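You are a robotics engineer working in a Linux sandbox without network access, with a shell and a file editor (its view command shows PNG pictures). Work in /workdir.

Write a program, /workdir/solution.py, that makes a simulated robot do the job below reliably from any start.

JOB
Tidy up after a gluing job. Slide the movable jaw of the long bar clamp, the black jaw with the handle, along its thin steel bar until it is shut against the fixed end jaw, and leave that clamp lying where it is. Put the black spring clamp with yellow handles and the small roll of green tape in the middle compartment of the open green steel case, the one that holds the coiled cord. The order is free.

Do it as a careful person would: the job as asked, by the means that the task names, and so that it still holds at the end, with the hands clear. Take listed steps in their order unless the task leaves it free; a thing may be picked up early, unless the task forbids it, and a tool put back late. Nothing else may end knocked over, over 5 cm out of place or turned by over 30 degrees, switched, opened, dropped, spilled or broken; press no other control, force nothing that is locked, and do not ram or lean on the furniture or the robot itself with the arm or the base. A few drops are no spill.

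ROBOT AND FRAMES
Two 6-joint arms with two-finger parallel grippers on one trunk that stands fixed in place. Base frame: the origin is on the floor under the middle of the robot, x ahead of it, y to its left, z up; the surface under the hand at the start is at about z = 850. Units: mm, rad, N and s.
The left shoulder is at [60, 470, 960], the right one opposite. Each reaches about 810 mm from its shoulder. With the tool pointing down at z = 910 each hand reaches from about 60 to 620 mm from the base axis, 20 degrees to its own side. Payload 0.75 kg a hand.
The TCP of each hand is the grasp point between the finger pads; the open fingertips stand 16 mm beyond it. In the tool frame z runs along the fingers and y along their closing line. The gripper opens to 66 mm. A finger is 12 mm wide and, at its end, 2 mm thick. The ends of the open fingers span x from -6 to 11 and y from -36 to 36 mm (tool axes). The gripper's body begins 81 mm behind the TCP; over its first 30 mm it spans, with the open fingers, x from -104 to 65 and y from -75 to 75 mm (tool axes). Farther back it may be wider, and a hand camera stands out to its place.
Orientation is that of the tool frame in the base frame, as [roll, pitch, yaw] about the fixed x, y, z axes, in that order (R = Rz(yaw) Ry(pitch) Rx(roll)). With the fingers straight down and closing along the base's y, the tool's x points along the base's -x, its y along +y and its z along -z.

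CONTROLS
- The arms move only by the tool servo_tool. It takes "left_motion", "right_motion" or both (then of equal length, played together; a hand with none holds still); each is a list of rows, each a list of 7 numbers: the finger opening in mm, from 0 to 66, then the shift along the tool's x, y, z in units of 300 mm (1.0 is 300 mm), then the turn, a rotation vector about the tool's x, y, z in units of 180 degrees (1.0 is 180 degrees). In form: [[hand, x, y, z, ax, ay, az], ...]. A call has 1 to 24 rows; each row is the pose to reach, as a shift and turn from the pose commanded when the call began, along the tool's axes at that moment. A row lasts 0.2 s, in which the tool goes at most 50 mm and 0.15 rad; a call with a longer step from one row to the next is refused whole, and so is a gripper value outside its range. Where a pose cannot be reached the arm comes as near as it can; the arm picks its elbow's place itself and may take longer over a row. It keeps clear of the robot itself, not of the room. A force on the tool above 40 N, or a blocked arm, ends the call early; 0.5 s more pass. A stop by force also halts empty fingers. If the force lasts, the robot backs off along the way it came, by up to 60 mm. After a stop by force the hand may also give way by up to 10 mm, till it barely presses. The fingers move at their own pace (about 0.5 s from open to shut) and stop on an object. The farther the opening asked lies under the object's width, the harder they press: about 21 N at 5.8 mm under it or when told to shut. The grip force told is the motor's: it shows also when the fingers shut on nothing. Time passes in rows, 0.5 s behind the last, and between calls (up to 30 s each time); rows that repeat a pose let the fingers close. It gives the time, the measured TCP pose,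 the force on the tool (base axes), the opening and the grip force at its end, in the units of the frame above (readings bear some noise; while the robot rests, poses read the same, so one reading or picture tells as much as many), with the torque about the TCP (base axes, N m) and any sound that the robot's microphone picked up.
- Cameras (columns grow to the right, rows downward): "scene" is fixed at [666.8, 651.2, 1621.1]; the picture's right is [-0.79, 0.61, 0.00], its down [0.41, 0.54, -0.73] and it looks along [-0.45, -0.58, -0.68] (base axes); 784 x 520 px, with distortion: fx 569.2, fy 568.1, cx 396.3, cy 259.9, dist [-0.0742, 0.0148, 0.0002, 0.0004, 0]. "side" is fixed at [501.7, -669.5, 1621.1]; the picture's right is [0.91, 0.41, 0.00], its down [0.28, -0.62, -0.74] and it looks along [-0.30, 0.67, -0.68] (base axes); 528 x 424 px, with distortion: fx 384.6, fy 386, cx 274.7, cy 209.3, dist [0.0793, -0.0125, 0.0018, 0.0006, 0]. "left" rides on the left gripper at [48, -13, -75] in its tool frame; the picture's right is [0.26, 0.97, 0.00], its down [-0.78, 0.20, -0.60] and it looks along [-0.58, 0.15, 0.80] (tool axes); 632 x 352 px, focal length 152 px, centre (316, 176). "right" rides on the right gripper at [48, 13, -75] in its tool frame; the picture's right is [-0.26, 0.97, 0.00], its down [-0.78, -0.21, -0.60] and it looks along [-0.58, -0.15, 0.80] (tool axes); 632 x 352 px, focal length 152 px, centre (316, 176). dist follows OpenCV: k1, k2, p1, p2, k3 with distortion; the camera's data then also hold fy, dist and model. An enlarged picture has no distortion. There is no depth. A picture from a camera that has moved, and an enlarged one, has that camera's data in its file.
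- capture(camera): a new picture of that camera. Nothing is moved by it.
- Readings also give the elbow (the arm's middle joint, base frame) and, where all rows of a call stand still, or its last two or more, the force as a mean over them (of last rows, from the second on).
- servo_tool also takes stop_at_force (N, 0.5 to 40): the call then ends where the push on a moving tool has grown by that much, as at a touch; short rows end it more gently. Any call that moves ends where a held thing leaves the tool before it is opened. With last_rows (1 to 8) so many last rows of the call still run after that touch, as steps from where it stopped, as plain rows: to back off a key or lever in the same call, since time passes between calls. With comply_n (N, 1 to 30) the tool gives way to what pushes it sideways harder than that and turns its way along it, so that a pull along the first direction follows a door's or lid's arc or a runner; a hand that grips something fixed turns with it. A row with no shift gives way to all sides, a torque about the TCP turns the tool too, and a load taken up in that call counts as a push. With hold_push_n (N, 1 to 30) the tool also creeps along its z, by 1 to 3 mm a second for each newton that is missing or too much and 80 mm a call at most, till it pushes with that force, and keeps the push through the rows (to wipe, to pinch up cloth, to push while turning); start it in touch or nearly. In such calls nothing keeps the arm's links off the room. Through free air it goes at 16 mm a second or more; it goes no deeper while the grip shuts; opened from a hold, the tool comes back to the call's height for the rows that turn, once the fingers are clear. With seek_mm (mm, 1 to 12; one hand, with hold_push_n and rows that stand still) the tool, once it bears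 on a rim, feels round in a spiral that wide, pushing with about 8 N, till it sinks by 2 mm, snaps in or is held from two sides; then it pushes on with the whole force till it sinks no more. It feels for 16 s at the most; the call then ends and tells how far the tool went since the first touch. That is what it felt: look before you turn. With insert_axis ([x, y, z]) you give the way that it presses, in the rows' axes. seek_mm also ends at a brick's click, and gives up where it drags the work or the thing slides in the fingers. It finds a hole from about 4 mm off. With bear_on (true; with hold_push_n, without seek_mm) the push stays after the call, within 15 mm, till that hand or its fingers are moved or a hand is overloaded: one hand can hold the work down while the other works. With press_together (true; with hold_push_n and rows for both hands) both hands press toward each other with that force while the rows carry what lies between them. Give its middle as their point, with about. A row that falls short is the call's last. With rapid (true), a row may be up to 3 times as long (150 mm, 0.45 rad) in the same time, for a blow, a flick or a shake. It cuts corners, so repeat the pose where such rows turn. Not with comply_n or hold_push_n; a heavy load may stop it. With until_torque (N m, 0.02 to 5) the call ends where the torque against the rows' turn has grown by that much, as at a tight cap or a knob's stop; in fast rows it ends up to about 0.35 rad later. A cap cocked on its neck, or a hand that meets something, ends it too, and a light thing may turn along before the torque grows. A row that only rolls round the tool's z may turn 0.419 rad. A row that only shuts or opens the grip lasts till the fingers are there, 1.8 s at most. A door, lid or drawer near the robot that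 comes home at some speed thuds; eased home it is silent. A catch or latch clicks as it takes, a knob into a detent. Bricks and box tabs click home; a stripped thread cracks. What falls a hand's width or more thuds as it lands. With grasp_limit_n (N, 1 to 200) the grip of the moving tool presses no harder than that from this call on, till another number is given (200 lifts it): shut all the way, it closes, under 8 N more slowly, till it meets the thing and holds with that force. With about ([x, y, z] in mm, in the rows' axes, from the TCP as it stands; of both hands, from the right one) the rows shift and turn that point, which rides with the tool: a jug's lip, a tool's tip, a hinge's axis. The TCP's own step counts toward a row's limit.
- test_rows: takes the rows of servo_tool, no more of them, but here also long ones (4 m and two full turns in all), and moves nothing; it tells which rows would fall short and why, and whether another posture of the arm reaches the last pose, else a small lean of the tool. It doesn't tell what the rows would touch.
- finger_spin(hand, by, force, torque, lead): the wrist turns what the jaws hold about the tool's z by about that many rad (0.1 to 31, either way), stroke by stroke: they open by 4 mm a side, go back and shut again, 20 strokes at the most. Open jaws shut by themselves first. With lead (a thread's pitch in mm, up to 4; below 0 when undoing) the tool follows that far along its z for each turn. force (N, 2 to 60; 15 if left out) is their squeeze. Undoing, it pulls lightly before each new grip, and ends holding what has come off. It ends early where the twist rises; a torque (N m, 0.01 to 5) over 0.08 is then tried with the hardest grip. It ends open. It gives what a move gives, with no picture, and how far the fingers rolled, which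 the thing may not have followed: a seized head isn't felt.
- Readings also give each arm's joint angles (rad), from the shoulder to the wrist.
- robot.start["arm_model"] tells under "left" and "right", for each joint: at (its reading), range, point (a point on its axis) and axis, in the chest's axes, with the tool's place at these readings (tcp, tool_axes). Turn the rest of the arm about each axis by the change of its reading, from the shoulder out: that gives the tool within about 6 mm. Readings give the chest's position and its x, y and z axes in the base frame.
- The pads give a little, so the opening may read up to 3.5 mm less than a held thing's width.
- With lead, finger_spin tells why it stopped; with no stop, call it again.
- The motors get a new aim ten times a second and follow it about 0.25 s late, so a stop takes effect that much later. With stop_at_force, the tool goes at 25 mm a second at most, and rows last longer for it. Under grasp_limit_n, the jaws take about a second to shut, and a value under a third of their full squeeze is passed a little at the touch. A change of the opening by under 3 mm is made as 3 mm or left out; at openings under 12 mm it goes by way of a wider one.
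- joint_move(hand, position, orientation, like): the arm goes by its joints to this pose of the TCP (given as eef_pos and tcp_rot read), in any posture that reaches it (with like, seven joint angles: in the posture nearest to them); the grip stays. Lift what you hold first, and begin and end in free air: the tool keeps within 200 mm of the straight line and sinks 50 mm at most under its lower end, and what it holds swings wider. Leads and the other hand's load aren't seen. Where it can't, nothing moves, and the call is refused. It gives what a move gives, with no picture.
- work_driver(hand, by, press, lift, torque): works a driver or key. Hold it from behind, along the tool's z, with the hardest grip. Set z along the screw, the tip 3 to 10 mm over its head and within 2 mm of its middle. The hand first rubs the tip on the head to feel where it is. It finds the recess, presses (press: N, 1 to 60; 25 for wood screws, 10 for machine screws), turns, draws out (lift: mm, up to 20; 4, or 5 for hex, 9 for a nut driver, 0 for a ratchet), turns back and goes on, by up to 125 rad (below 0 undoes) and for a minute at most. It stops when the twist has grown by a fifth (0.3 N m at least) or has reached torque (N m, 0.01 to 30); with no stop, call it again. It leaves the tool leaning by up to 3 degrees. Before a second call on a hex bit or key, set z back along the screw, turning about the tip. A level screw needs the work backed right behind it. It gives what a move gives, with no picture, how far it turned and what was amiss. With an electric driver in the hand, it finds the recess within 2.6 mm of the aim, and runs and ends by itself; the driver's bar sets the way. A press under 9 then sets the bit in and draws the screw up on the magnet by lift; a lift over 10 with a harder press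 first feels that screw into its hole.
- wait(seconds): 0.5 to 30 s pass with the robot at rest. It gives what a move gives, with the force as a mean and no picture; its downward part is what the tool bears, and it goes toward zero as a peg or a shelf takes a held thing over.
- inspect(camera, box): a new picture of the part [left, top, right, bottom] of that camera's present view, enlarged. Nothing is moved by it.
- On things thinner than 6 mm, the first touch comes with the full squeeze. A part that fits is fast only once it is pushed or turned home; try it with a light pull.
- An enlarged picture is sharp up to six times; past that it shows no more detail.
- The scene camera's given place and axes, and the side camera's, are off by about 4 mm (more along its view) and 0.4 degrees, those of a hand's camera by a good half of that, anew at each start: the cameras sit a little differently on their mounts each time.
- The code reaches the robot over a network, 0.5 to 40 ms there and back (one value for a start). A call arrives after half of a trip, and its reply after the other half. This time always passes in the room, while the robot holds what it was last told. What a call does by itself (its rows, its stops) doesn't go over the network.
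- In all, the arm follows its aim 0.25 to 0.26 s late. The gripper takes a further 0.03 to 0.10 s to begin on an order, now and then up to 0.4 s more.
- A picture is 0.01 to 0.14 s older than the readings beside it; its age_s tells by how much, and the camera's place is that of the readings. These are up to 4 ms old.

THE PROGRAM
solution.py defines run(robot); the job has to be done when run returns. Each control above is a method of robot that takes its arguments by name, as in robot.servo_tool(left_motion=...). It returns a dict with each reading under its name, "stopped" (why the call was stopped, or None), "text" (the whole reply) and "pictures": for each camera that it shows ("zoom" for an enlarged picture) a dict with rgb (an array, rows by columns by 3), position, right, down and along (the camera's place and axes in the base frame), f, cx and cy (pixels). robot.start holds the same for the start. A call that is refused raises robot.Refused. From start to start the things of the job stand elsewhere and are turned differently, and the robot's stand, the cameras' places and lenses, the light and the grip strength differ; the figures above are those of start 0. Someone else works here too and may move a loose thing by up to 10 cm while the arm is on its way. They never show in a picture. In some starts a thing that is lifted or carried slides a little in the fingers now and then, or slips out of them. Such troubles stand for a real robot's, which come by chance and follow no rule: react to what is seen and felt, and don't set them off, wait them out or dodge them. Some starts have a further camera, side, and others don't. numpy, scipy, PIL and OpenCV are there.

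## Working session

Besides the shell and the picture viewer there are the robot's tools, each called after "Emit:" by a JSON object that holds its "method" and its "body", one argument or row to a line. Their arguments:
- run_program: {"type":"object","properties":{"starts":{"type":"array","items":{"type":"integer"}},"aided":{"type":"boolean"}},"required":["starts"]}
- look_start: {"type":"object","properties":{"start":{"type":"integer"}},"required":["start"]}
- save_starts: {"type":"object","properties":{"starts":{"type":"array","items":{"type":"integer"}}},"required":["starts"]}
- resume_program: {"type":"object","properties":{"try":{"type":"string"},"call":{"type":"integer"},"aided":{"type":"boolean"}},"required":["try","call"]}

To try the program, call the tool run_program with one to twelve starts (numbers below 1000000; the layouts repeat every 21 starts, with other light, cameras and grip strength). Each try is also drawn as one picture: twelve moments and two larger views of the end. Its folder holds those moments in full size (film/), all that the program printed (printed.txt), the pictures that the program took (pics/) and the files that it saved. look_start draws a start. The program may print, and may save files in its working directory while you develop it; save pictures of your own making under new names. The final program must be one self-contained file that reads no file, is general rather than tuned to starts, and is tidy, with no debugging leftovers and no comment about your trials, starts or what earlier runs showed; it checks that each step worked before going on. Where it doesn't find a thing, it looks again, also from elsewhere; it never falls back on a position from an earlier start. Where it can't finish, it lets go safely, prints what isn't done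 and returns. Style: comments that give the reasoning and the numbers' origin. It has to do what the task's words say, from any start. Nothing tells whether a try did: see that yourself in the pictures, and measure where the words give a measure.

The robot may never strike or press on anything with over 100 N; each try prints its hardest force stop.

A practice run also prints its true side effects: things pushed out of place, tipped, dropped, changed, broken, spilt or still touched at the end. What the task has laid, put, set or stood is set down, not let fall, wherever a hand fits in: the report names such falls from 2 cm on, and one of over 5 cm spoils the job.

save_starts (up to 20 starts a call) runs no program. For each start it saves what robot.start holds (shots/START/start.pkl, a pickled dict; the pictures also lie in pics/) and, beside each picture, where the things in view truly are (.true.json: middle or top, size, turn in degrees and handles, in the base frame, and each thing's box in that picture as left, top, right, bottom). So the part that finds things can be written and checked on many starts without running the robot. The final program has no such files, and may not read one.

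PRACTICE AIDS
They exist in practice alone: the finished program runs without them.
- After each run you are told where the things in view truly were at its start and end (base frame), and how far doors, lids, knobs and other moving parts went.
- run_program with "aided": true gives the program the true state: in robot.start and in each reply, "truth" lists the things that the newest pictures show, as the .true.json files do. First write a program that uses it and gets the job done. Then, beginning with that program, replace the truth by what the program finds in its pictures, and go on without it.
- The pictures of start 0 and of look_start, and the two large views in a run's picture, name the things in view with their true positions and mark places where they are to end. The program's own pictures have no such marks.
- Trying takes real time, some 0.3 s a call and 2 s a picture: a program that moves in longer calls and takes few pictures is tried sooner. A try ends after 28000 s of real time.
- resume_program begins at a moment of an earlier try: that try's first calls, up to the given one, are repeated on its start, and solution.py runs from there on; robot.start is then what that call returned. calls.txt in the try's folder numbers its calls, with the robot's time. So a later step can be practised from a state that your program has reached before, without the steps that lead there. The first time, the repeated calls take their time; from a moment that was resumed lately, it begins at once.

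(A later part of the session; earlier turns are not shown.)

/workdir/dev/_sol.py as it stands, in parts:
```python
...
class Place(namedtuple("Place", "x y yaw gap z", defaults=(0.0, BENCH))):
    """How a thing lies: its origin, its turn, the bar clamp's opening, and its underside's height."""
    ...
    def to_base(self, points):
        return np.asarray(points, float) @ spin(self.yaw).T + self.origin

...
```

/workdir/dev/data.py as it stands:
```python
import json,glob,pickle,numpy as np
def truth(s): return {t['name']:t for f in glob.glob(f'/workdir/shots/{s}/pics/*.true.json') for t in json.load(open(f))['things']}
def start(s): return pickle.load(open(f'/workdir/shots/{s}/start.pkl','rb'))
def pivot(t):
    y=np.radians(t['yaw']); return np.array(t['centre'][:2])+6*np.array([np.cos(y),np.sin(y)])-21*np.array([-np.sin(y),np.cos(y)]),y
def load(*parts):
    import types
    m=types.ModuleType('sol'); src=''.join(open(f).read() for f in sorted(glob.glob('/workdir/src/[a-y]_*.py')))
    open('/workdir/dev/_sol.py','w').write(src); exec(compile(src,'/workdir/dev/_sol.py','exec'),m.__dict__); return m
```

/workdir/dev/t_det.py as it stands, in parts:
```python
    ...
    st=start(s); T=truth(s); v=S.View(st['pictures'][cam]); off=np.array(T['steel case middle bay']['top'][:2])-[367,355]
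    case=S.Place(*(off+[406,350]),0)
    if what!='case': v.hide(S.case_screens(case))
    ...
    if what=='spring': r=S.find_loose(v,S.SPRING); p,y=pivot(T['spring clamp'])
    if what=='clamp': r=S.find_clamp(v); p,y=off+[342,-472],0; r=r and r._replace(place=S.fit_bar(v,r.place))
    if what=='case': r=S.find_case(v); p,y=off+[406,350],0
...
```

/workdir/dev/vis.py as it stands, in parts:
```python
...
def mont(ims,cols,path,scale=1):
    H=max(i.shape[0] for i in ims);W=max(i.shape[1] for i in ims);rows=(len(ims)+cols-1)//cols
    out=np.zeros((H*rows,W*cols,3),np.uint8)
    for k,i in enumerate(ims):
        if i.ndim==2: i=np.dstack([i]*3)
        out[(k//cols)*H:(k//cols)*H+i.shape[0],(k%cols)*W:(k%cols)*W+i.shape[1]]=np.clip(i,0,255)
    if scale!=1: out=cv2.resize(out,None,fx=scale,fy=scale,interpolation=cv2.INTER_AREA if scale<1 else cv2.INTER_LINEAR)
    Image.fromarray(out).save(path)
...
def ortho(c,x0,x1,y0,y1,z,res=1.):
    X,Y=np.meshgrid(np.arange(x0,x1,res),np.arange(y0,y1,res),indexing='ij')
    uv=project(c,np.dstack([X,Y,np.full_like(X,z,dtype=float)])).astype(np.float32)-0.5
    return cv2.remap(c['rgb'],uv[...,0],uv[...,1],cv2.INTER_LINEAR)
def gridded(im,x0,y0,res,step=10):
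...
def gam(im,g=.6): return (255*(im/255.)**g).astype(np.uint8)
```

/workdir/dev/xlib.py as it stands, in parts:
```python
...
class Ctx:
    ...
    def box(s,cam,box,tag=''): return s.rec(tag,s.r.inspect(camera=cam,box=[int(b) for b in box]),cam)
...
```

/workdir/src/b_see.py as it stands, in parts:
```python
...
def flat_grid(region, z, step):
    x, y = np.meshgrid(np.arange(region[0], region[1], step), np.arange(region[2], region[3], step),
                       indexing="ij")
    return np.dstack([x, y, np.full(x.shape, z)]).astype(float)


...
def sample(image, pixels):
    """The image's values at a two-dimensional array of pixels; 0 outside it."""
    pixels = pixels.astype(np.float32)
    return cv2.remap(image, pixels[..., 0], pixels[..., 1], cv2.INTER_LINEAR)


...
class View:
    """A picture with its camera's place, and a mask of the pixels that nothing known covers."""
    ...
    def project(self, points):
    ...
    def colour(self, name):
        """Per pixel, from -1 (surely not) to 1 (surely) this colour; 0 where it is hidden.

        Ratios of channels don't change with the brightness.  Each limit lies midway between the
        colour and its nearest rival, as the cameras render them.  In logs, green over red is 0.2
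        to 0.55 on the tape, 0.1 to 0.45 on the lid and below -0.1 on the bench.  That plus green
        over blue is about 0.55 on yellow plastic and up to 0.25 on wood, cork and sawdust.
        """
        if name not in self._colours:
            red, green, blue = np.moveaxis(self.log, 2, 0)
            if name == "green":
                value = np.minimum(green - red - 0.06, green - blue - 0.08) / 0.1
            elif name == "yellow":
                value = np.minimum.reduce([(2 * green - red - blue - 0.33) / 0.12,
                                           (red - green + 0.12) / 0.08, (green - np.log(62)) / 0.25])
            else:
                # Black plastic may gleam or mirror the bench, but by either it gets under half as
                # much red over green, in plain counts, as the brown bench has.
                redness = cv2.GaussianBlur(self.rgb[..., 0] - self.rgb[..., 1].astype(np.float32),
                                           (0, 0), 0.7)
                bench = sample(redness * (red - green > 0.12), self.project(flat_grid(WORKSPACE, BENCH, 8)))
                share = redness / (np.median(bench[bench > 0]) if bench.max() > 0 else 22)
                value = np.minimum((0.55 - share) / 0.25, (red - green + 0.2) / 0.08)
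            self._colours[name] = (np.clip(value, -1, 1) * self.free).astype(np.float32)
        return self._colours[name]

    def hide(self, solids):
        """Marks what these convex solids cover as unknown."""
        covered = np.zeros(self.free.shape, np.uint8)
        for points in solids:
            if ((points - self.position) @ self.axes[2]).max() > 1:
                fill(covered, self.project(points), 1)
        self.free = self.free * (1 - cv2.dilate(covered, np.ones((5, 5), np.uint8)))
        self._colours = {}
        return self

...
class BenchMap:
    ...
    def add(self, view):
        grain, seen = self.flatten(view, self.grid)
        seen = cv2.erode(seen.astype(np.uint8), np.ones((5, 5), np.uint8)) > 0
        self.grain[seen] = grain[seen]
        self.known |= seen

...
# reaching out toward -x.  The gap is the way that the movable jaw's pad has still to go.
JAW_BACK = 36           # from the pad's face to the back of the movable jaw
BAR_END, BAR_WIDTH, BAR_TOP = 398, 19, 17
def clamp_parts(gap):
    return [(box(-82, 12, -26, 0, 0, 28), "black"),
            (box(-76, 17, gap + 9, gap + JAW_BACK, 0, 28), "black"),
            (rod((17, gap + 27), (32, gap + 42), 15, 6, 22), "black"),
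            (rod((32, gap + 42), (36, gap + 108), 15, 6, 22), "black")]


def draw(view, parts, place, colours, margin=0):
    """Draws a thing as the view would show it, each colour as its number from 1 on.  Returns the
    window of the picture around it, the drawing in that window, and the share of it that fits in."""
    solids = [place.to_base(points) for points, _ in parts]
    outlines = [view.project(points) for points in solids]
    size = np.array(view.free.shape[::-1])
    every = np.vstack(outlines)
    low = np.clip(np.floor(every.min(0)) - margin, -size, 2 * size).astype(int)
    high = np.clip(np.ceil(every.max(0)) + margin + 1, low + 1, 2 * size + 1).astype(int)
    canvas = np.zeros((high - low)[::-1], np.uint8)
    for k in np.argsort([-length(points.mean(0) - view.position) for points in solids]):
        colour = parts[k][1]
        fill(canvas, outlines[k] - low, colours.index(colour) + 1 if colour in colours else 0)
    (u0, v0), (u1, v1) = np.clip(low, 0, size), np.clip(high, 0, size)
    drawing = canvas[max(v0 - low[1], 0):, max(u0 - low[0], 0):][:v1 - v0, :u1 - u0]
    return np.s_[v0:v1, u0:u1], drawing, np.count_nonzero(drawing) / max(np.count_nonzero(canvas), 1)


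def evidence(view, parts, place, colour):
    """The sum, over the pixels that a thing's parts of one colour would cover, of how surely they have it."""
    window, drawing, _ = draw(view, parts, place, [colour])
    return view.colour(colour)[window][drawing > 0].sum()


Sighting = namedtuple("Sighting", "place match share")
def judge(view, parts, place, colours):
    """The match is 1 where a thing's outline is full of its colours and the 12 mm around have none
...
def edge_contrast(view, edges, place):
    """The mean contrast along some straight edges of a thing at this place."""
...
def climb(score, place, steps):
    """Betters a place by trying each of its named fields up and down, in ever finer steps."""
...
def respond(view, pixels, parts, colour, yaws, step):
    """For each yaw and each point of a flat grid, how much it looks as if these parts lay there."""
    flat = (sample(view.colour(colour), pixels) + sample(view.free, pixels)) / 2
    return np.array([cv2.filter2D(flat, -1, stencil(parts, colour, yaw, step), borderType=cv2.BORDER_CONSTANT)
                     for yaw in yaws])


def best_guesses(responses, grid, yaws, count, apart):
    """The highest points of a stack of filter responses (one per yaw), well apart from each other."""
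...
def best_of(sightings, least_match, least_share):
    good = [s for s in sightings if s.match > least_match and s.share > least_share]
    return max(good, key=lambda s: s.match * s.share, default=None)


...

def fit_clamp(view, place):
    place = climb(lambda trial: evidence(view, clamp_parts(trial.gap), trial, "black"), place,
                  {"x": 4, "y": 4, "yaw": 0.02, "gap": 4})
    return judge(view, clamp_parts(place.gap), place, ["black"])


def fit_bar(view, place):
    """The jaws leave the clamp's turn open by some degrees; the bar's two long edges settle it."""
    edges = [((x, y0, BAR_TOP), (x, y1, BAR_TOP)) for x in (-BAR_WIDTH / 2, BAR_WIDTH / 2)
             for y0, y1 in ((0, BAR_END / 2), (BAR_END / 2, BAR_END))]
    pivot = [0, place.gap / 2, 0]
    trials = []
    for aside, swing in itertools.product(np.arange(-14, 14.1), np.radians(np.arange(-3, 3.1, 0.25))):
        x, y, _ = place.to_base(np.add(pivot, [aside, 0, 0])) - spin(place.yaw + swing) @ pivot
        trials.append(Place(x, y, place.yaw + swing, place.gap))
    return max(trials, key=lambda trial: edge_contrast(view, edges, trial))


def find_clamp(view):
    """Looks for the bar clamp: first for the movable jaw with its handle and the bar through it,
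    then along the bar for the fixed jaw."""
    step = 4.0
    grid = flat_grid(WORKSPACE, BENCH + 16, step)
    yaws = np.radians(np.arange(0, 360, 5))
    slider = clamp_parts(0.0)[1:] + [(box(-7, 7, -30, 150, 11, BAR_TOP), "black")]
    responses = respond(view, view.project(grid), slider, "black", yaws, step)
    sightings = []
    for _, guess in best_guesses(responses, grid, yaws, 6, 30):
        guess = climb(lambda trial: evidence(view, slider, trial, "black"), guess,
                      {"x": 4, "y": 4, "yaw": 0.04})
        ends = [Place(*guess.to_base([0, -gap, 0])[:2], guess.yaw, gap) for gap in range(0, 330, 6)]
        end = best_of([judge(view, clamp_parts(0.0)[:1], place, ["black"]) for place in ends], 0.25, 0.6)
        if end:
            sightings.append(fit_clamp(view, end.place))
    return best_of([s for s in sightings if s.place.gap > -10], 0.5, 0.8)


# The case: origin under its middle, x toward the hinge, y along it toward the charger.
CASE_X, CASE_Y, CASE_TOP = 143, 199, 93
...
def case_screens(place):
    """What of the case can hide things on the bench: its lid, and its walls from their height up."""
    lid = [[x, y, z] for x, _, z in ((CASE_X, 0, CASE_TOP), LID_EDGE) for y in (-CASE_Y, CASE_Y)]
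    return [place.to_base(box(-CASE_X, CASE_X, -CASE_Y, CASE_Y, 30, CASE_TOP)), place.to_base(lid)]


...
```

```bash
cd /workdir; python3 - <<'E'
p='src/b_see.py'; s=open(p).read()
a=s.index("                # Black plastic may gleam"); b=s.index("            self._colours[name] = (np.clip(value")
s=s[:a]+'''                # Black plastic may mirror the bench darkly or gleam almost white.  Either way its red
                # exceeds its green by under half as much as the bench's, in counts or in proportion.
                smooth = cv2.GaussianBlur(self.rgb.astype(np.float32), (0, 0), 0.7)
                bench = self.bench_colour()
                share = ((smooth[..., 0] - smooth[..., 1]) / (bench[0] - bench[1])
                         / np.maximum(smooth[..., 1] / bench[1], 1))
                value = np.minimum((0.55 - share) / 0.25, (red - green + 0.2) / 0.08)
'''+s[b:]
s=s.replace('''    def hide(self, solids):''','''    def bench_colour(self):
        """The median of what is brown where the bench should be."""
        pixels = self.project(flat_grid(WORKSPACE, BENCH, 8))
        seen = sample(self.rgb, pixels)[sample(self.free, pixels) > 0.99].astype(float)
        brown = seen[seen[:, 0] > 1.12 * seen[:, 1] + 1]
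        return np.median(brown, axis=0) if len(brown) else np.array([100.0, 78.0, 64.0])

    def hide(self, solids):''')
a=s.index("def fit_clamp("); b=s.index("# The case: origin")
s=s[:a]+'''def fit_clamp(view, place):
    """The jaws leave the clamp's turn open by some degrees, so the bar's long edges settle that.
    They can't tell its place as well: the border of its shadow is just as strong an edge."""
    def fit_jaws(start, **steps):
        return climb(lambda trial: evidence(view, clamp_parts(trial.gap), trial, "black"), start, steps)

    place = fit_jaws(place, x=4, y=4, yaw=0.02, gap=4)
    edges = [((x, y, BAR_TOP), (x, y + BAR_END / 2, BAR_TOP))
             for x in (-BAR_WIDTH / 2, BAR_WIDTH / 2) for y in (0, BAR_END / 2)]
    bars = [Place(*place.to_base([aside, 0, 0])[:2], place.yaw + swing)
            for aside in np.arange(-12, 13, 1.5) for swing in np.radians(np.arange(-4, 4.1, 0.25))]
    yaw = max(bars, key=lambda bar: edge_contrast(view, edges, bar)).yaw
    place = fit_jaws(place._replace(yaw=yaw), x=2, y=2, gap=2)
    return judge(view, clamp_parts(place.gap), place, ["black"])


def find_clamp(view):
    """Looks for the bar clamp: first for the movable jaw with its handle and the bar through it,
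    then along the bar for the fixed jaw.  It lies on bare bench, unlike the black things in cases."""
    step = 4.0
    grid = flat_grid(WORKSPACE, BENCH + 16, step)
    yaws = np.radians(np.arange(0, 360, 5))
    slider = clamp_parts(0.0)[1:] + [(box(-7, 7, -30, 150, 11, BAR_TOP), "black")]
    responses = respond(view, view.project(grid), slider, "black", yaws, step)
    sightings = []
    for _, guess in best_guesses(responses, grid, yaws, 6, 30):
        guess = climb(lambda trial: evidence(view, slider, trial, "black"), guess,
                      {"x": 4, "y": 4, "yaw": 0.04})
        ends = [Place(*guess.to_base([0, -gap, 0])[:2], guess.yaw, gap) for gap in range(0, 330, 6)]
        end = best_of([judge(view, clamp_parts(0.0)[:1], place, ["black"]) for place in ends], 0.25, 0.6)
        if end:
            pixels = view.project(end.place.to_base(flat_grid((-60, 60, 0, BAR_END), 0, 6)))
            if sample(view.colour("black"), pixels).sum() < -0.2 * sample(view.free, pixels).sum():
                sightings.append(fit_clamp(view, end.place))
    return best_of([s for s in sightings if s.place.gap > -10], 0.5, 0.8)


'''+s[b:]
open(p,'w').write(s)
E
cd dev; sed -i "s/; r=r and r._replace(place=S.fit_bar(v,r.place))//" t_det.py
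sed -i "s/    case=S.Place(\*(off+\[406,350\]),0)/    case=S.Place(*(off+[406,350]),0)\n    if len(sys.argv)>4:\n        TC,_,mo=pickle.load(open('truecams.pkl','rb'))\n        if (s,cam) not in TC: continue\n        c,o=TC[s,cam]; c=dict(c); c['position']=c['position']+o-mo.mean(0); v=S.View(c)/" t_det.py
export OMP_NUM_THREADS=1 OPENBLAS_NUM_THREADS=1; (timeout 200 python3 t_det.py clamp scene "range(40)" true; timeout 200 python3 t_det.py spring scene "range(40)" true;timeout 200 python3 t_det.py case scene "range(40)" true; timeout 200 python3 t_det.py tape scene "range(40)" true ) > o1.txt 2>&1 &
(timeout 250 python3 t_det.py clamp scene;timeout 250 python3 t_det.py clamp side ) > o2.txt 2>&1; wait; cat o1.txt o2.txt
```

```text
5 none; 8 none; 14 none; 16 none; 21 none; 22 none; 24 none; 28 none; 29 none; 32 none; 35 none; 36 none; 39 none; 
 clamp scene 27 mean [  9.59   6.55   0.32 134.6    0.57   1.  ] sd [0.94 2.22 0.24 1.96 0.04 0.01] min [  7.     1.58  -0.14 130.     0.5    0.97] max [ 11.15  10.48   0.65 139.52   0.66   1.  ] t 0.64
0 none; 17 none; 36 none; 
 spring scene 37 mean [-1.17 -0.14  0.53  0.    0.73  0.98] sd [0.82 1.43 0.83 0.   0.06 0.07] min [-2.98 -2.69 -1.14  0.    0.62  0.72] max [1.12 2.78 2.28 0.   0.83 1.  ] t 0.82

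 case scene 40 mean [ 1.49 -2.8   0.23  0.    0.76  1.  ] sd [0.97 1.6  0.44 0.   0.14 0.  ] min [-0.52 -7.   -0.57  0.    0.46  1.  ] max [3.   0.   1.58 0.   0.95 1.  ] t 2.38

 tape scene 40 mean [ 0.11 -0.68  0.    0.    0.88  0.97] sd [0.64 0.71 0.   0.   0.03 0.11] min [-1.48 -2.    0.    0.    0.81  0.51] max [1.52 1.48 0.   0.   0.93 1.  ] t 0.05
3 none; 4 none; 8 none; 14 none; 16 none; 17 BAD [  2.    20.48  -0.57 131.52   0.63   1.  ]
21 none; 22 none; 28 none; 29 none; 30 BAD [ 14.32  19.01   0.4  130.     0.6    1.  ]
32 none; 35 none; 36 none; 39 none; 41 none; 43 none; 45 none; 46 none; 49 none; 52 none; 54 BAD [ 11.24  20.48  -0.25 134.     0.6    1.  ]
55 BAD [  7.48  26.48   0.15 131.     0.59   1.  ]
57 none; 65 none; 67 none; 69 none; 71 none; 76 none; 77 none; 79 none; 
 clamp scene 49 mean [  6.57   2.36  -0.15 136.48   0.58   0.99] sd [5.48 5.3  0.39 1.69 0.04 0.03] min [ -7.71 -12.5   -1.31 133.5    0.51   0.81] max [ 16.54  12.     0.79 140.76   0.67   1.  ] t 0.64
0 none; 1 none; 7 none; 8 BAD [ 22.08  24.51   1.66 123.52   0.54   1.  ]
11 none; 13 none; 15 none; 16 none; 17 none; 24 none; 25 none; 28 none; 32 BAD [  5.84   6.03   0.04 144.     0.51   1.  ]
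33 none; 34 BAD [ 15.38  25.53   0.28 131.02   0.53   1.  ]
35 none; 36 none; 43 none; 45 none; 46 none; 47 none; 48 none; 53 BAD [ -1.73   9.83  -0.01 146.46   0.52   1.  ]
54 none; 56 none; 68 none; 70 none; 71 none; 76 BAD [ 454.13 -358.16   17.79   31.24    0.56    1.  ]
79 none; 
 clamp side 50 mean [  6.84   6.12  -0.07 135.79   0.57   0.99] sd [4.6  5.68 0.77 2.47 0.04 0.02] min [-13.26  -9.5   -4.89 131.     0.5    0.92] max [ 16.6   17.31   1.49 142.76   0.68   1.  ] t 0.67
```

```bash
cd /workdir/dev; cat > v4.py <<'E'
from data import *
from vis import *
S=load(); TC,_,mo=pickle.load(open('truecams.pkl','rb')); ims=[]
for z in (877,867):
    A=[];G=[]
    for (s,cam),(c,o) in TC.items():
        c=dict(c); c['position']=c['position']-mo.mean(0)
        a=ortho(c,240,400,-520,-50,z,0.5).astype(np.float32); l=np.log(a+8)
        g=np.sqrt((cv2.Sobel(l,-1,1,0)**2+cv2.Sobel(l,-1,0,1)**2).sum(2)); A.append(a); G.append(np.tanh(g/2))
    for im in (gam(np.median(A,0).astype(np.uint8)), np.dstack([np.mean(G,0)*400]*3).clip(0,255).astype(np.uint8)):
        ims.append(gridded(cv2.resize(im,None,fx=2,fy=2),240,-520,.25,10))
mont([ims[0],ims[1],ims[3]],1,'h.png')
E
python3 v4.py
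```

```text
(no output)
```

View /workdir/dev/h.png

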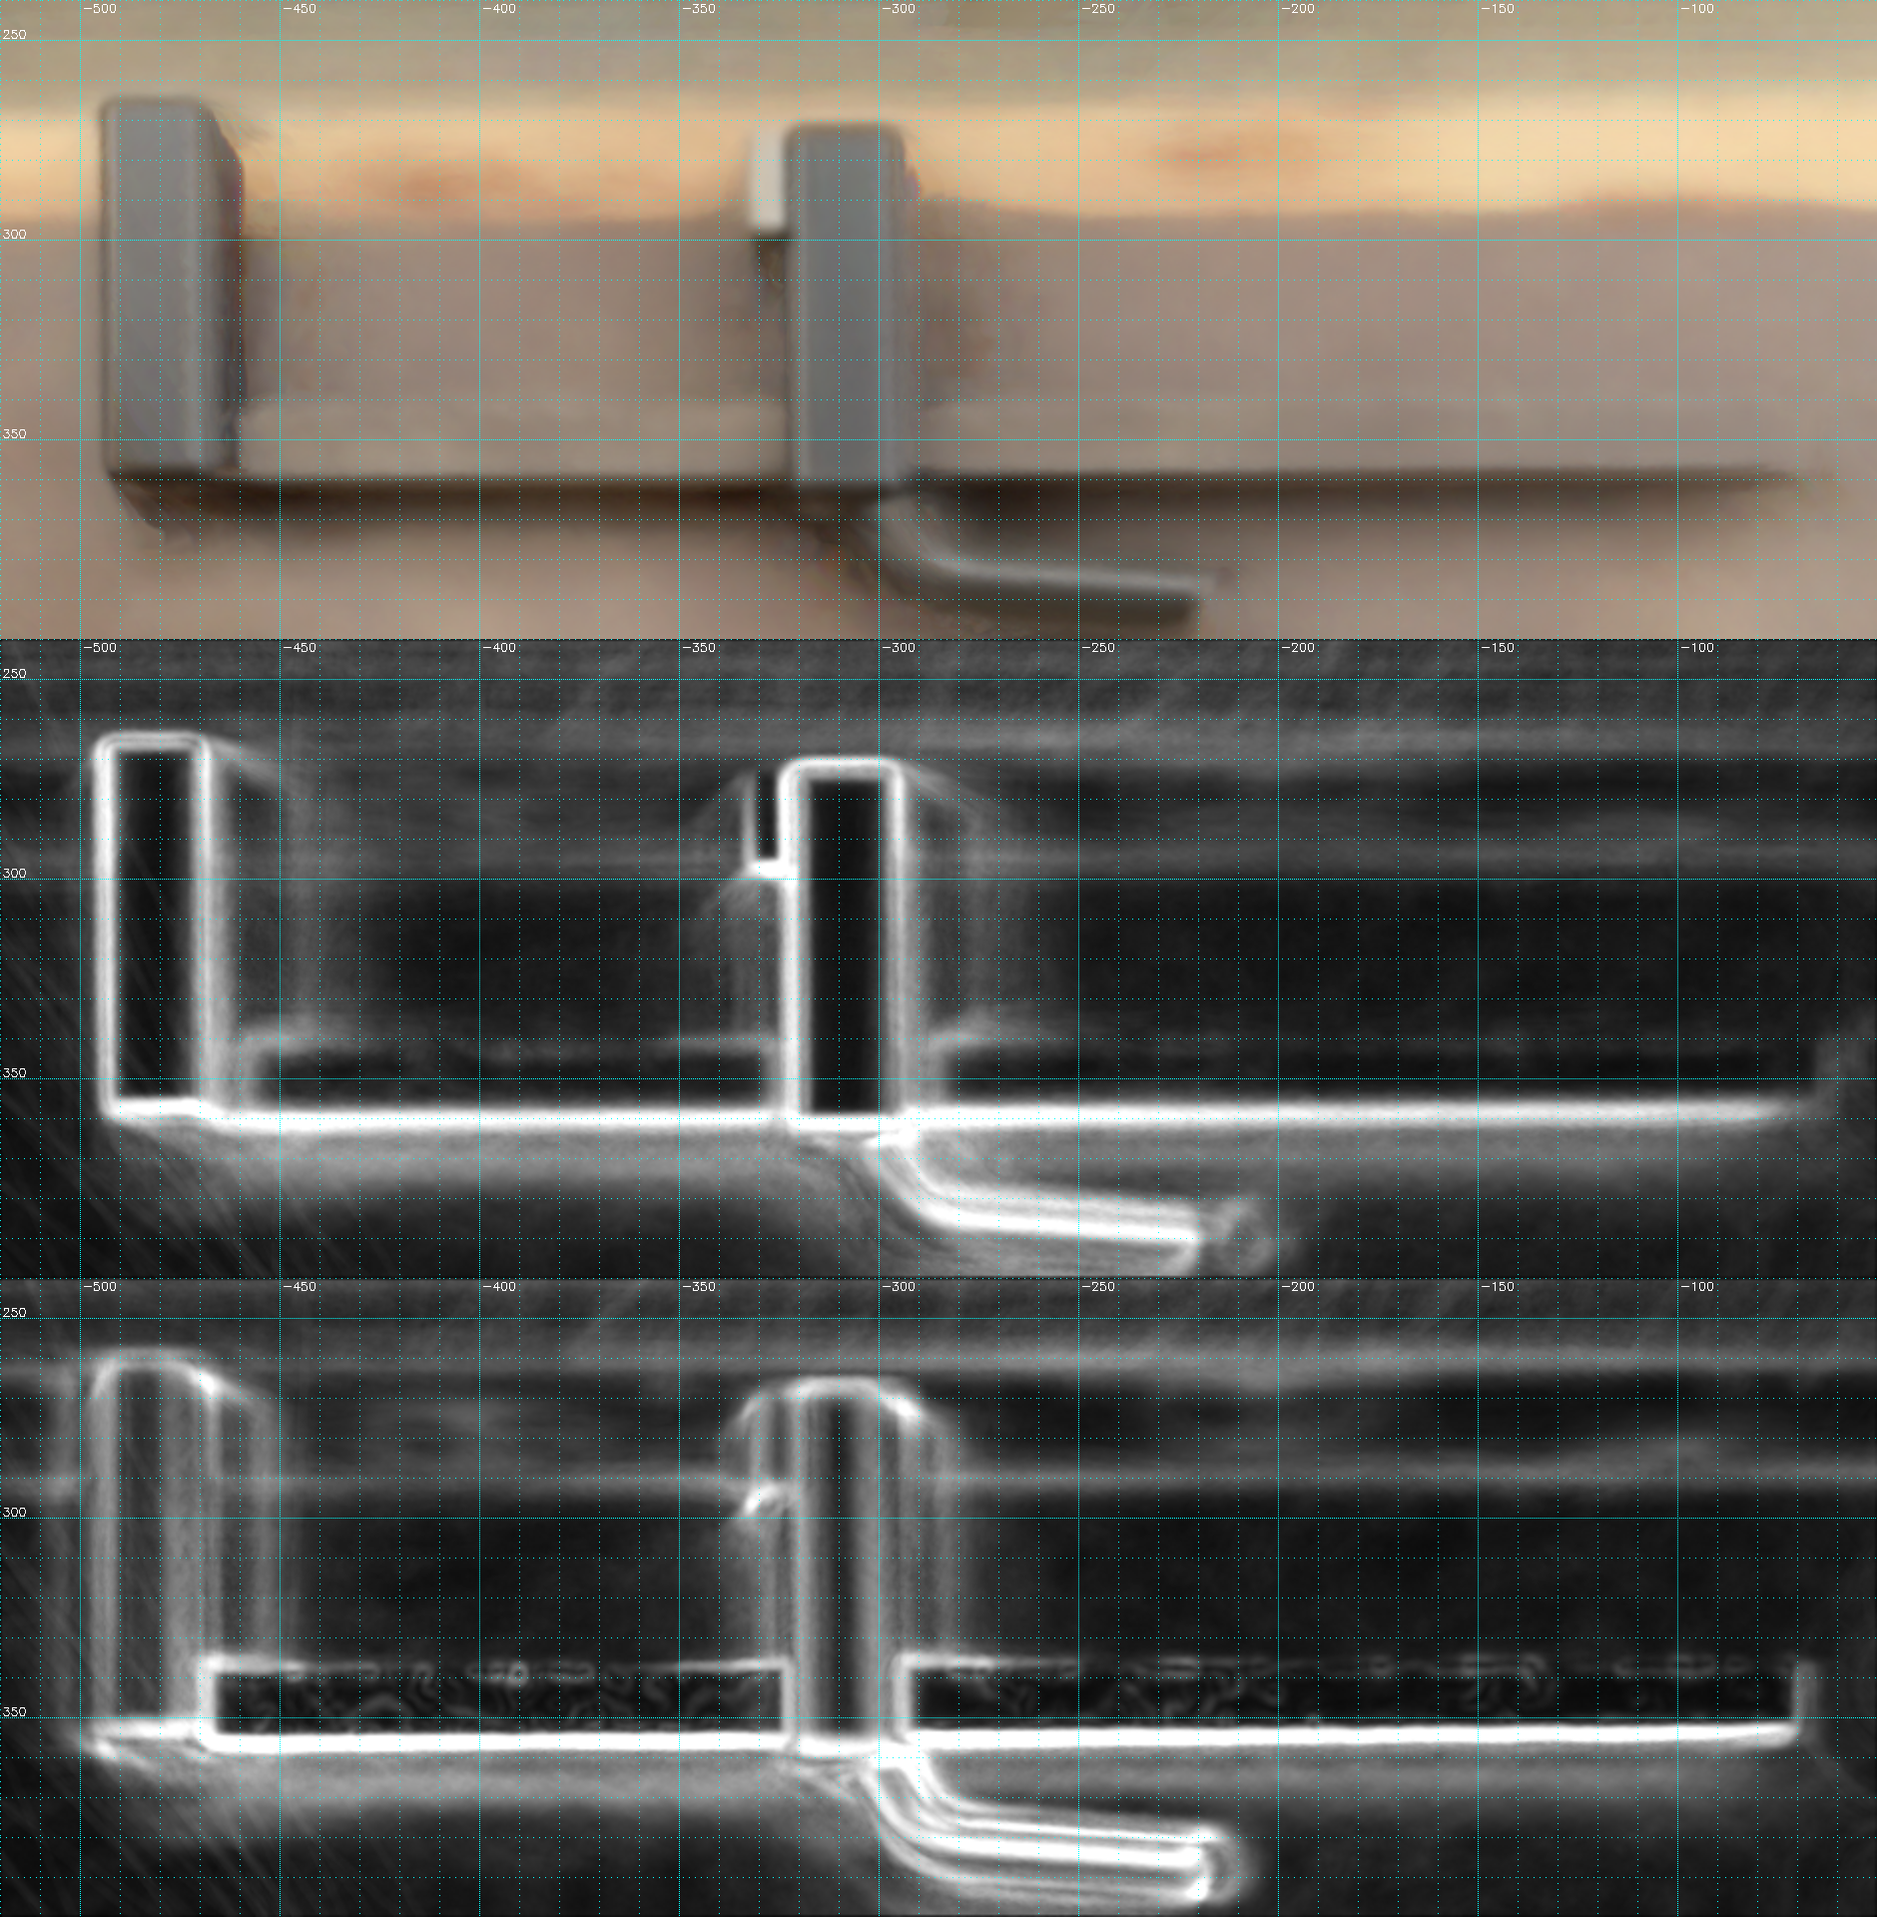

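```bash
cd /workdir; python3 - <<'E'
p='src/b_see.py'; s=open(p).read()
a=s.index("JAW_BACK = 36"); b=s.index("def draw(")
s=s[:a]+'''JAW_BACK, JAW_TOP = 38, 27          # from the pad's face to the movable jaw's back; the jaws' height
BAR_END, BAR_WIDTH, BAR_TOP = 400, 19, 17


def jaw_outlines(gap):
    return (-82, 10, -27, 0), (-75, 16, gap + 9, gap + JAW_BACK)


def clamp_parts(gap):
    """The fixed jaw, the movable jaw and the two lengths of its handle."""
    handle = [(17, gap + 29), (34, gap + 46), (39, gap + 112)]
    return ([(box(*outline, 0, JAW_TOP), "black") for outline in jaw_outlines(gap)]
            + [(rod(a, b, 15, 6, 22), "black") for a, b in zip(handle, handle[1:])])


def clamp_edges(gap):
    """The long edges of the bar, in halves, and the rims of the jaws' top faces."""
    edges = [((x, y, BAR_TOP), (x, y + BAR_END / 2, BAR_TOP))
             for x in (-BAR_WIDTH / 2, BAR_WIDTH / 2) for y in (0, BAR_END / 2)]
    for x0, x1, y0, y1 in np.add(jaw_outlines(gap), (1, -1, 1, -1)):      # they are rounded off
        corners = [(x, y, JAW_TOP) for x, y in ((x0, y0), (x1, y0), (x1, y1), (x0, y1))]
        edges += zip(corners, corners[1:] + corners[:1])
    return edges


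'''+s[b:]
a=s.index("def fit_clamp("); b=s.index("def find_clamp(")
s=s[:a]+'''def fit_clamp(view, place):
    """Its black brings the clamp within some millimetres, shadows and all; its edges do the rest."""
    place = climb(lambda trial: evidence(view, clamp_parts(trial.gap), trial, "black"), place,
                  {"x": 4, "y": 4, "yaw": 0.02, "gap": 4})
    bars = [Place(*place.to_base([aside, 0, 0])[:2], place.yaw + swing)
            for aside in np.arange(-12, 13, 1.5) for swing in np.radians(np.arange(-4, 4.1, 0.33))]
    yaw = max(bars, key=lambda bar: edge_contrast(view, clamp_edges(0)[:4], bar)).yaw
    place = climb(lambda trial: evidence(view, clamp_parts(trial.gap), trial, "black"),
                  place._replace(yaw=yaw), {"x": 2, "y": 2, "gap": 2})

    def sharpness(trial):
        return edge_contrast(view, clamp_edges(trial.gap), trial)

    trials = [Place(*place.to_base([aside, fixed, 0])[:2], yaw, place.gap + movable - fixed)
              for aside, fixed, movable in itertools.product(np.arange(-8, 9, 2), repeat=3)]
    place = climb(sharpness, max(trials, key=sharpness), {"x": 1, "y": 1, "yaw": 0.005, "gap": 1})
    _, blackness, share = judge(view, clamp_parts(place.gap), place, ["black"])
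    return Sighting(place, blackness + sharpness(place), share)


'''+s[b:]
s=s.replace("s.place.gap > -10], 0.5, 0.8)","s.place.gap > -10], 0.5, 0.8)")
open(p,'w').write(s)
E
cd dev; sed -i "s/p,y=off+\[342,-472\],0/p,y=off+[347,-468],0/" t_det.py
export OMP_NUM_THREADS=1 OPENBLAS_NUM_THREADS=1; (timeout 200 python3 t_det.py clamp scene "range(40)" true; timeout 200 python3 t_det.py clamp side "range(40)" true ) > o1.txt 2>&1 &
(timeout 250 python3 t_det.py clamp scene;timeout 250 python3 t_det.py clamp side ) > o2.txt 2>&1; wait; cat o1.txt o2.txt
```

```text
5 none; 8 none; 14 none; 16 none; 22 none; 29 none; 35 none; 39 none; 
 clamp scene 32 mean [  0.     2.02   0.45 135.31   1.08   1.  ] sd [0.83 2.54 0.18 1.33 0.05 0.  ] min [ -2.13  -0.35  -0.1  130.24   0.95   0.97] max [  3.38  11.28   1.07 139.8    1.17   1.  ] t 0.95
0 none; 11 none; 13 none; 15 none; 17 none; 25 none; 26 BAD [-13.11 -23.89  -4.21 165.04   0.83   1.  ]
28 none; 33 none; 36 none; 
 clamp side 29 mean [  0.15   1.62   0.54 135.34   1.05   1.  ] sd [0.68 2.44 0.16 1.98 0.08 0.01] min [ -0.85  -3.97   0.34 130.21   0.84   0.95] max [  1.79   6.79   0.93 139.37   1.16   1.  ] t 0.89
8 none; 14 none; 16 none; 17 BAD [ -7.36  21.27  -0.28 126.28   1.13   1.  ]
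22 none; 24 none; 29 BAD [ 23.85 164.88 -18.22 309.26   0.54   0.99]
35 none; 39 none; 45 BAD [-94.79 554.54 -96.53 188.98   0.56   0.98]
46 none; 49 none; 52 none; 55 BAD [ -1.79  21.28   0.21 131.99   1.13   1.  ]
57 none; 65 none; 67 none; 69 none; 70 BAD [-17.29 -22.34  -0.47 154.73   0.83   1.  ]
71 none; 79 none; 
 clamp scene 59 mean [ -2.88  -1.71   0.05 136.73   1.09   1.  ] sd [5.36 6.15 0.36 1.74 0.07 0.03] min [-18.91 -13.76  -2.02 127.84   0.87   0.8 ] max [  6.86  16.26   0.72 140.74   1.19   1.  ] t 0.94
0 none; 8 BAD [  9.17  29.54   0.47 118.     0.9    1.  ]
11 none; 13 none; 15 none; 17 none; 25 none; 26 BAD [-17.48 -17.03  -4.73 163.81   0.84   1.  ]
28 none; 33 none; 36 none; 46 none; 47 none; 54 none; 56 none; 68 none; 70 none; 71 none; 
 clamp side 62 mean [ -3.12   1.96   0.08 136.17   1.05   1.  ] sd [4.14 7.16 0.25 1.77 0.07 0.01] min [-11.2  -16.16  -0.5  130.12   0.81   0.95] max [  7.31  17.14   0.8  141.71   1.17   1.  ] t 0.93
```

```bash
cd /workdir/dev; cat > v5.py <<'E'
from data import *
from vis import *
S=load(); ims=[]
for s in (8,14,16,22,35,39,46,49,52,57,65,69,79):
    st=start(s); T=truth(s); view=S.View(st['pictures']['scene']); off=np.array(T['steel case middle bay']['top'][:2])-[367,355]
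    view.hide(S.case_screens(S.Place(*(off+[406,350]),0)))
    step=4.;grid = S.flat_grid(S.WORKSPACE, S.BENCH + 16, step); yaws = np.radians(np.arange(0, 360, 5))
    slider = S.clamp_parts(0.0)[1:] + [(S.box(-7, 7, -30, 150, 11, S.BAR_TOP), "black")]
    r = S.respond(view, view.project(grid), slider, "black", yaws, step)
    for k,(v,g) in enumerate(S.best_guesses(r,grid,yaws,20,30)):
        if np.hypot(g.x-347-off[0],g.y+333-off[1])<25:
            guess = S.climb(lambda trial: S.evidence(view, slider, trial, "black"), g,{"x": 4, "y": 4, "yaw": 0.04})
            ends = [S.Place(*guess.to_base([0, -gap, 0])[:2], guess.yaw, gap) for gap in range(0, 330, 6)]
            end = S.best_of([S.judge(view, S.clamp_parts(0.0)[:1], place, ["black"]) for place in ends], 0.0, 0.3)
            pixels = view.project(end.place.to_base(S.flat_grid((-60, 60, 0, S.BAR_END), 0, 6)))
            print(s,k,round(v,2),np.round(guess[:3],2),end.place.gap,round(end.match,2),round(end.share,2),S.sample(view.colour("black"), pixels).sum()/S.sample(view.free, pixels).sum(),S.fit_clamp(view,end.place)[1:],view.bench_colour())
    ims.append((view.colour('black')+1)*127)
mont(ims[:6],3,'h.png',.7)
E
python3 v5.py
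```

```text
8 0 0.57 [ 3.54e+02 -3.34e+02  2.00e-02] 132 0.37 1.0 0.2111642 (np.float32(0.8700653), np.float64(0.9996636394214599)) [65. 49. 41.]
14 0 0.57 [ 3.62e+02 -3.32e+02  3.00e-02] 132 0.4 0.95 -0.037323475 (np.float32(0.98156875), np.float64(0.9997352396081546)) [65. 49. 40.]
16 1 0.52 [ 361.48 -336.      0.  ] 126 0.36 0.87 0.16263328 (np.float32(0.89325315), np.float64(0.9379118094272682)) [75. 56. 44.]
22 0 0.5 [ 3.5948e+02 -2.8200e+02  4.0000e-02] 132 0.4 0.72 0.29054007 (np.float32(0.8235331), np.float64(0.9018046709129511)) [68. 51. 38.]
35 1 0.53 [ 3.52e+02 -3.31e+02  2.00e-02] 132 0.43 0.76 0.0783244 (np.float32(0.8860069), np.float64(0.8899948953547728)) [61. 46. 33.]
39 0 0.65 [ 402. -292.    0.] 132 0.39 1.0 -0.0070900475 (np.float32(0.9219516), np.float64(1.0)) [72. 57. 47.]
49 0 0.61 [ 3.5652e+02 -3.3400e+02  2.0000e-02] 132 0.42 0.95 -0.09358752 (np.float32(0.9355198), np.float64(0.9916826615483045)) [71. 51. 39.]
52 0 0.6 [ 352.52 -331.52    0.  ] 132 0.45 1.0 -0.085340165 (np.float32(0.9193473), np.float64(1.0)) [79. 55. 43.]
57 0 0.59 [ 3.5752e+02 -2.7952e+02  3.0000e-02] 132 0.48 0.83 -0.1656568 (np.float32(0.97842944), np.float64(0.9528165623495426)) [88. 67. 53.]
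65 11 0.51 [ 3.4352e+02 -2.6800e+02 -2.0000e-02] 138 0.56 1.0 -0.39206612 (np.float32(0.900267), np.float64(1.0)) [90. 69. 50.]
69 0 0.53 [ 3.6052e+02 -2.8152e+02  3.0000e-02] 126 0.38 0.75 0.028423585 (np.float32(0.8587375), np.float64(0.8743218806509946)) [70. 54. 43.]
79 2 0.51 [ 3.45e+02 -3.39e+02 -1.00e-02] 126 0.47 0.85 0.17699872 (np.float32(0.8918949), np.float64(0.8047169811320755)) [71. 56. 45.]
```

```bash
cd /workdir; python3 - <<'E'
p='src/b_see.py'; s=open(p).read()
s=s.replace("/ np.maximum(smooth[..., 1] / bench[1], 1))","/ np.maximum(smooth[..., 1] / (1.7 * bench[1]), 1))")
s=s.replace("""exceeds its green by under half as much as the bench's, in counts or in proportion.""","""exceeds its green by under half as many counts as the bench's does; what is brighter
                # than the bench's own sheen (1.7 times its median) is first dimmed to that.""")
s=s.replace("s.place.gap > -10], 0.5, 0.8)","s.place.gap > -10], 0.87, 0.8)")
s=s.replace(".sum() < -0.2 * sample(view.free, pixels).sum():",".sum() < 0:")
s=s.replace("grid, yaws, 6, 30):\n        guess = climb","grid, yaws, 10, 30):\n        guess = climb")
open(p,'w').write(s)
E
cd dev
export OMP_NUM_THREADS=1 OPENBLAS_NUM_THREADS=1; (timeout 250 python3 t_det.py clamp side; timeout 200 python3 t_det.py spring scene ) > o1.txt 2>&1 &
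(timeout 250 python3 t_det.py clamp scene; ) > o2.txt 2>&1; wait; cat o1.txt o2.txt
```

```text
0 none; 7 none; 8 BAD [  8.91  34.64   0.36 113.39   0.9    1.  ]
13 none; 15 none; 26 none; 33 none; 36 none; 47 none; 54 none; 56 none; 68 none; 70 none; 79 none; 
 clamp side 66 mean [ -2.94   1.67   0.08 135.85   1.08   0.99] sd [4.03 7.07 0.26 1.76 0.07 0.03] min [-11.49 -15.89  -0.66 129.65   0.9    0.86] max [  7.45  19.62   0.8  140.     1.22   1.  ] t 1.39
0 none; 17 none; 24 none; 27 none; 36 none; 54 none; 58 none; 59 none; 65 none; 70 none; 
 spring scene 70 mean [ 0.35 -0.28 -0.01  0.    0.72  0.99] sd [4.92 5.3  1.07 0.   0.05 0.04] min [-10.36 -12.46  -2.44   0.     0.61   0.79] max [16.12 12.78  2.86  0.    0.82  1.  ] t 0.82
17 BAD [ -7.32  21.9   -0.25 125.51   1.17   1.  ]
29 none; 46 none; 47 BAD [ -8.7  -10.72  -0.37 145.5    1.21   1.  ]
55 BAD [ -1.78  21.28   0.21 132.     1.18   1.  ]
67 none; 70 none; 71 none; 
 clamp scene 72 mean [ -2.44  -1.63   0.05 136.64   1.11   0.99] sd [5.   5.78 0.42 1.4  0.07 0.04] min [-14.38 -13.86  -2.82 134.     0.93   0.8 ] max [  6.99  16.29   0.75 142.51   1.24   1.  ] t 1.46
```

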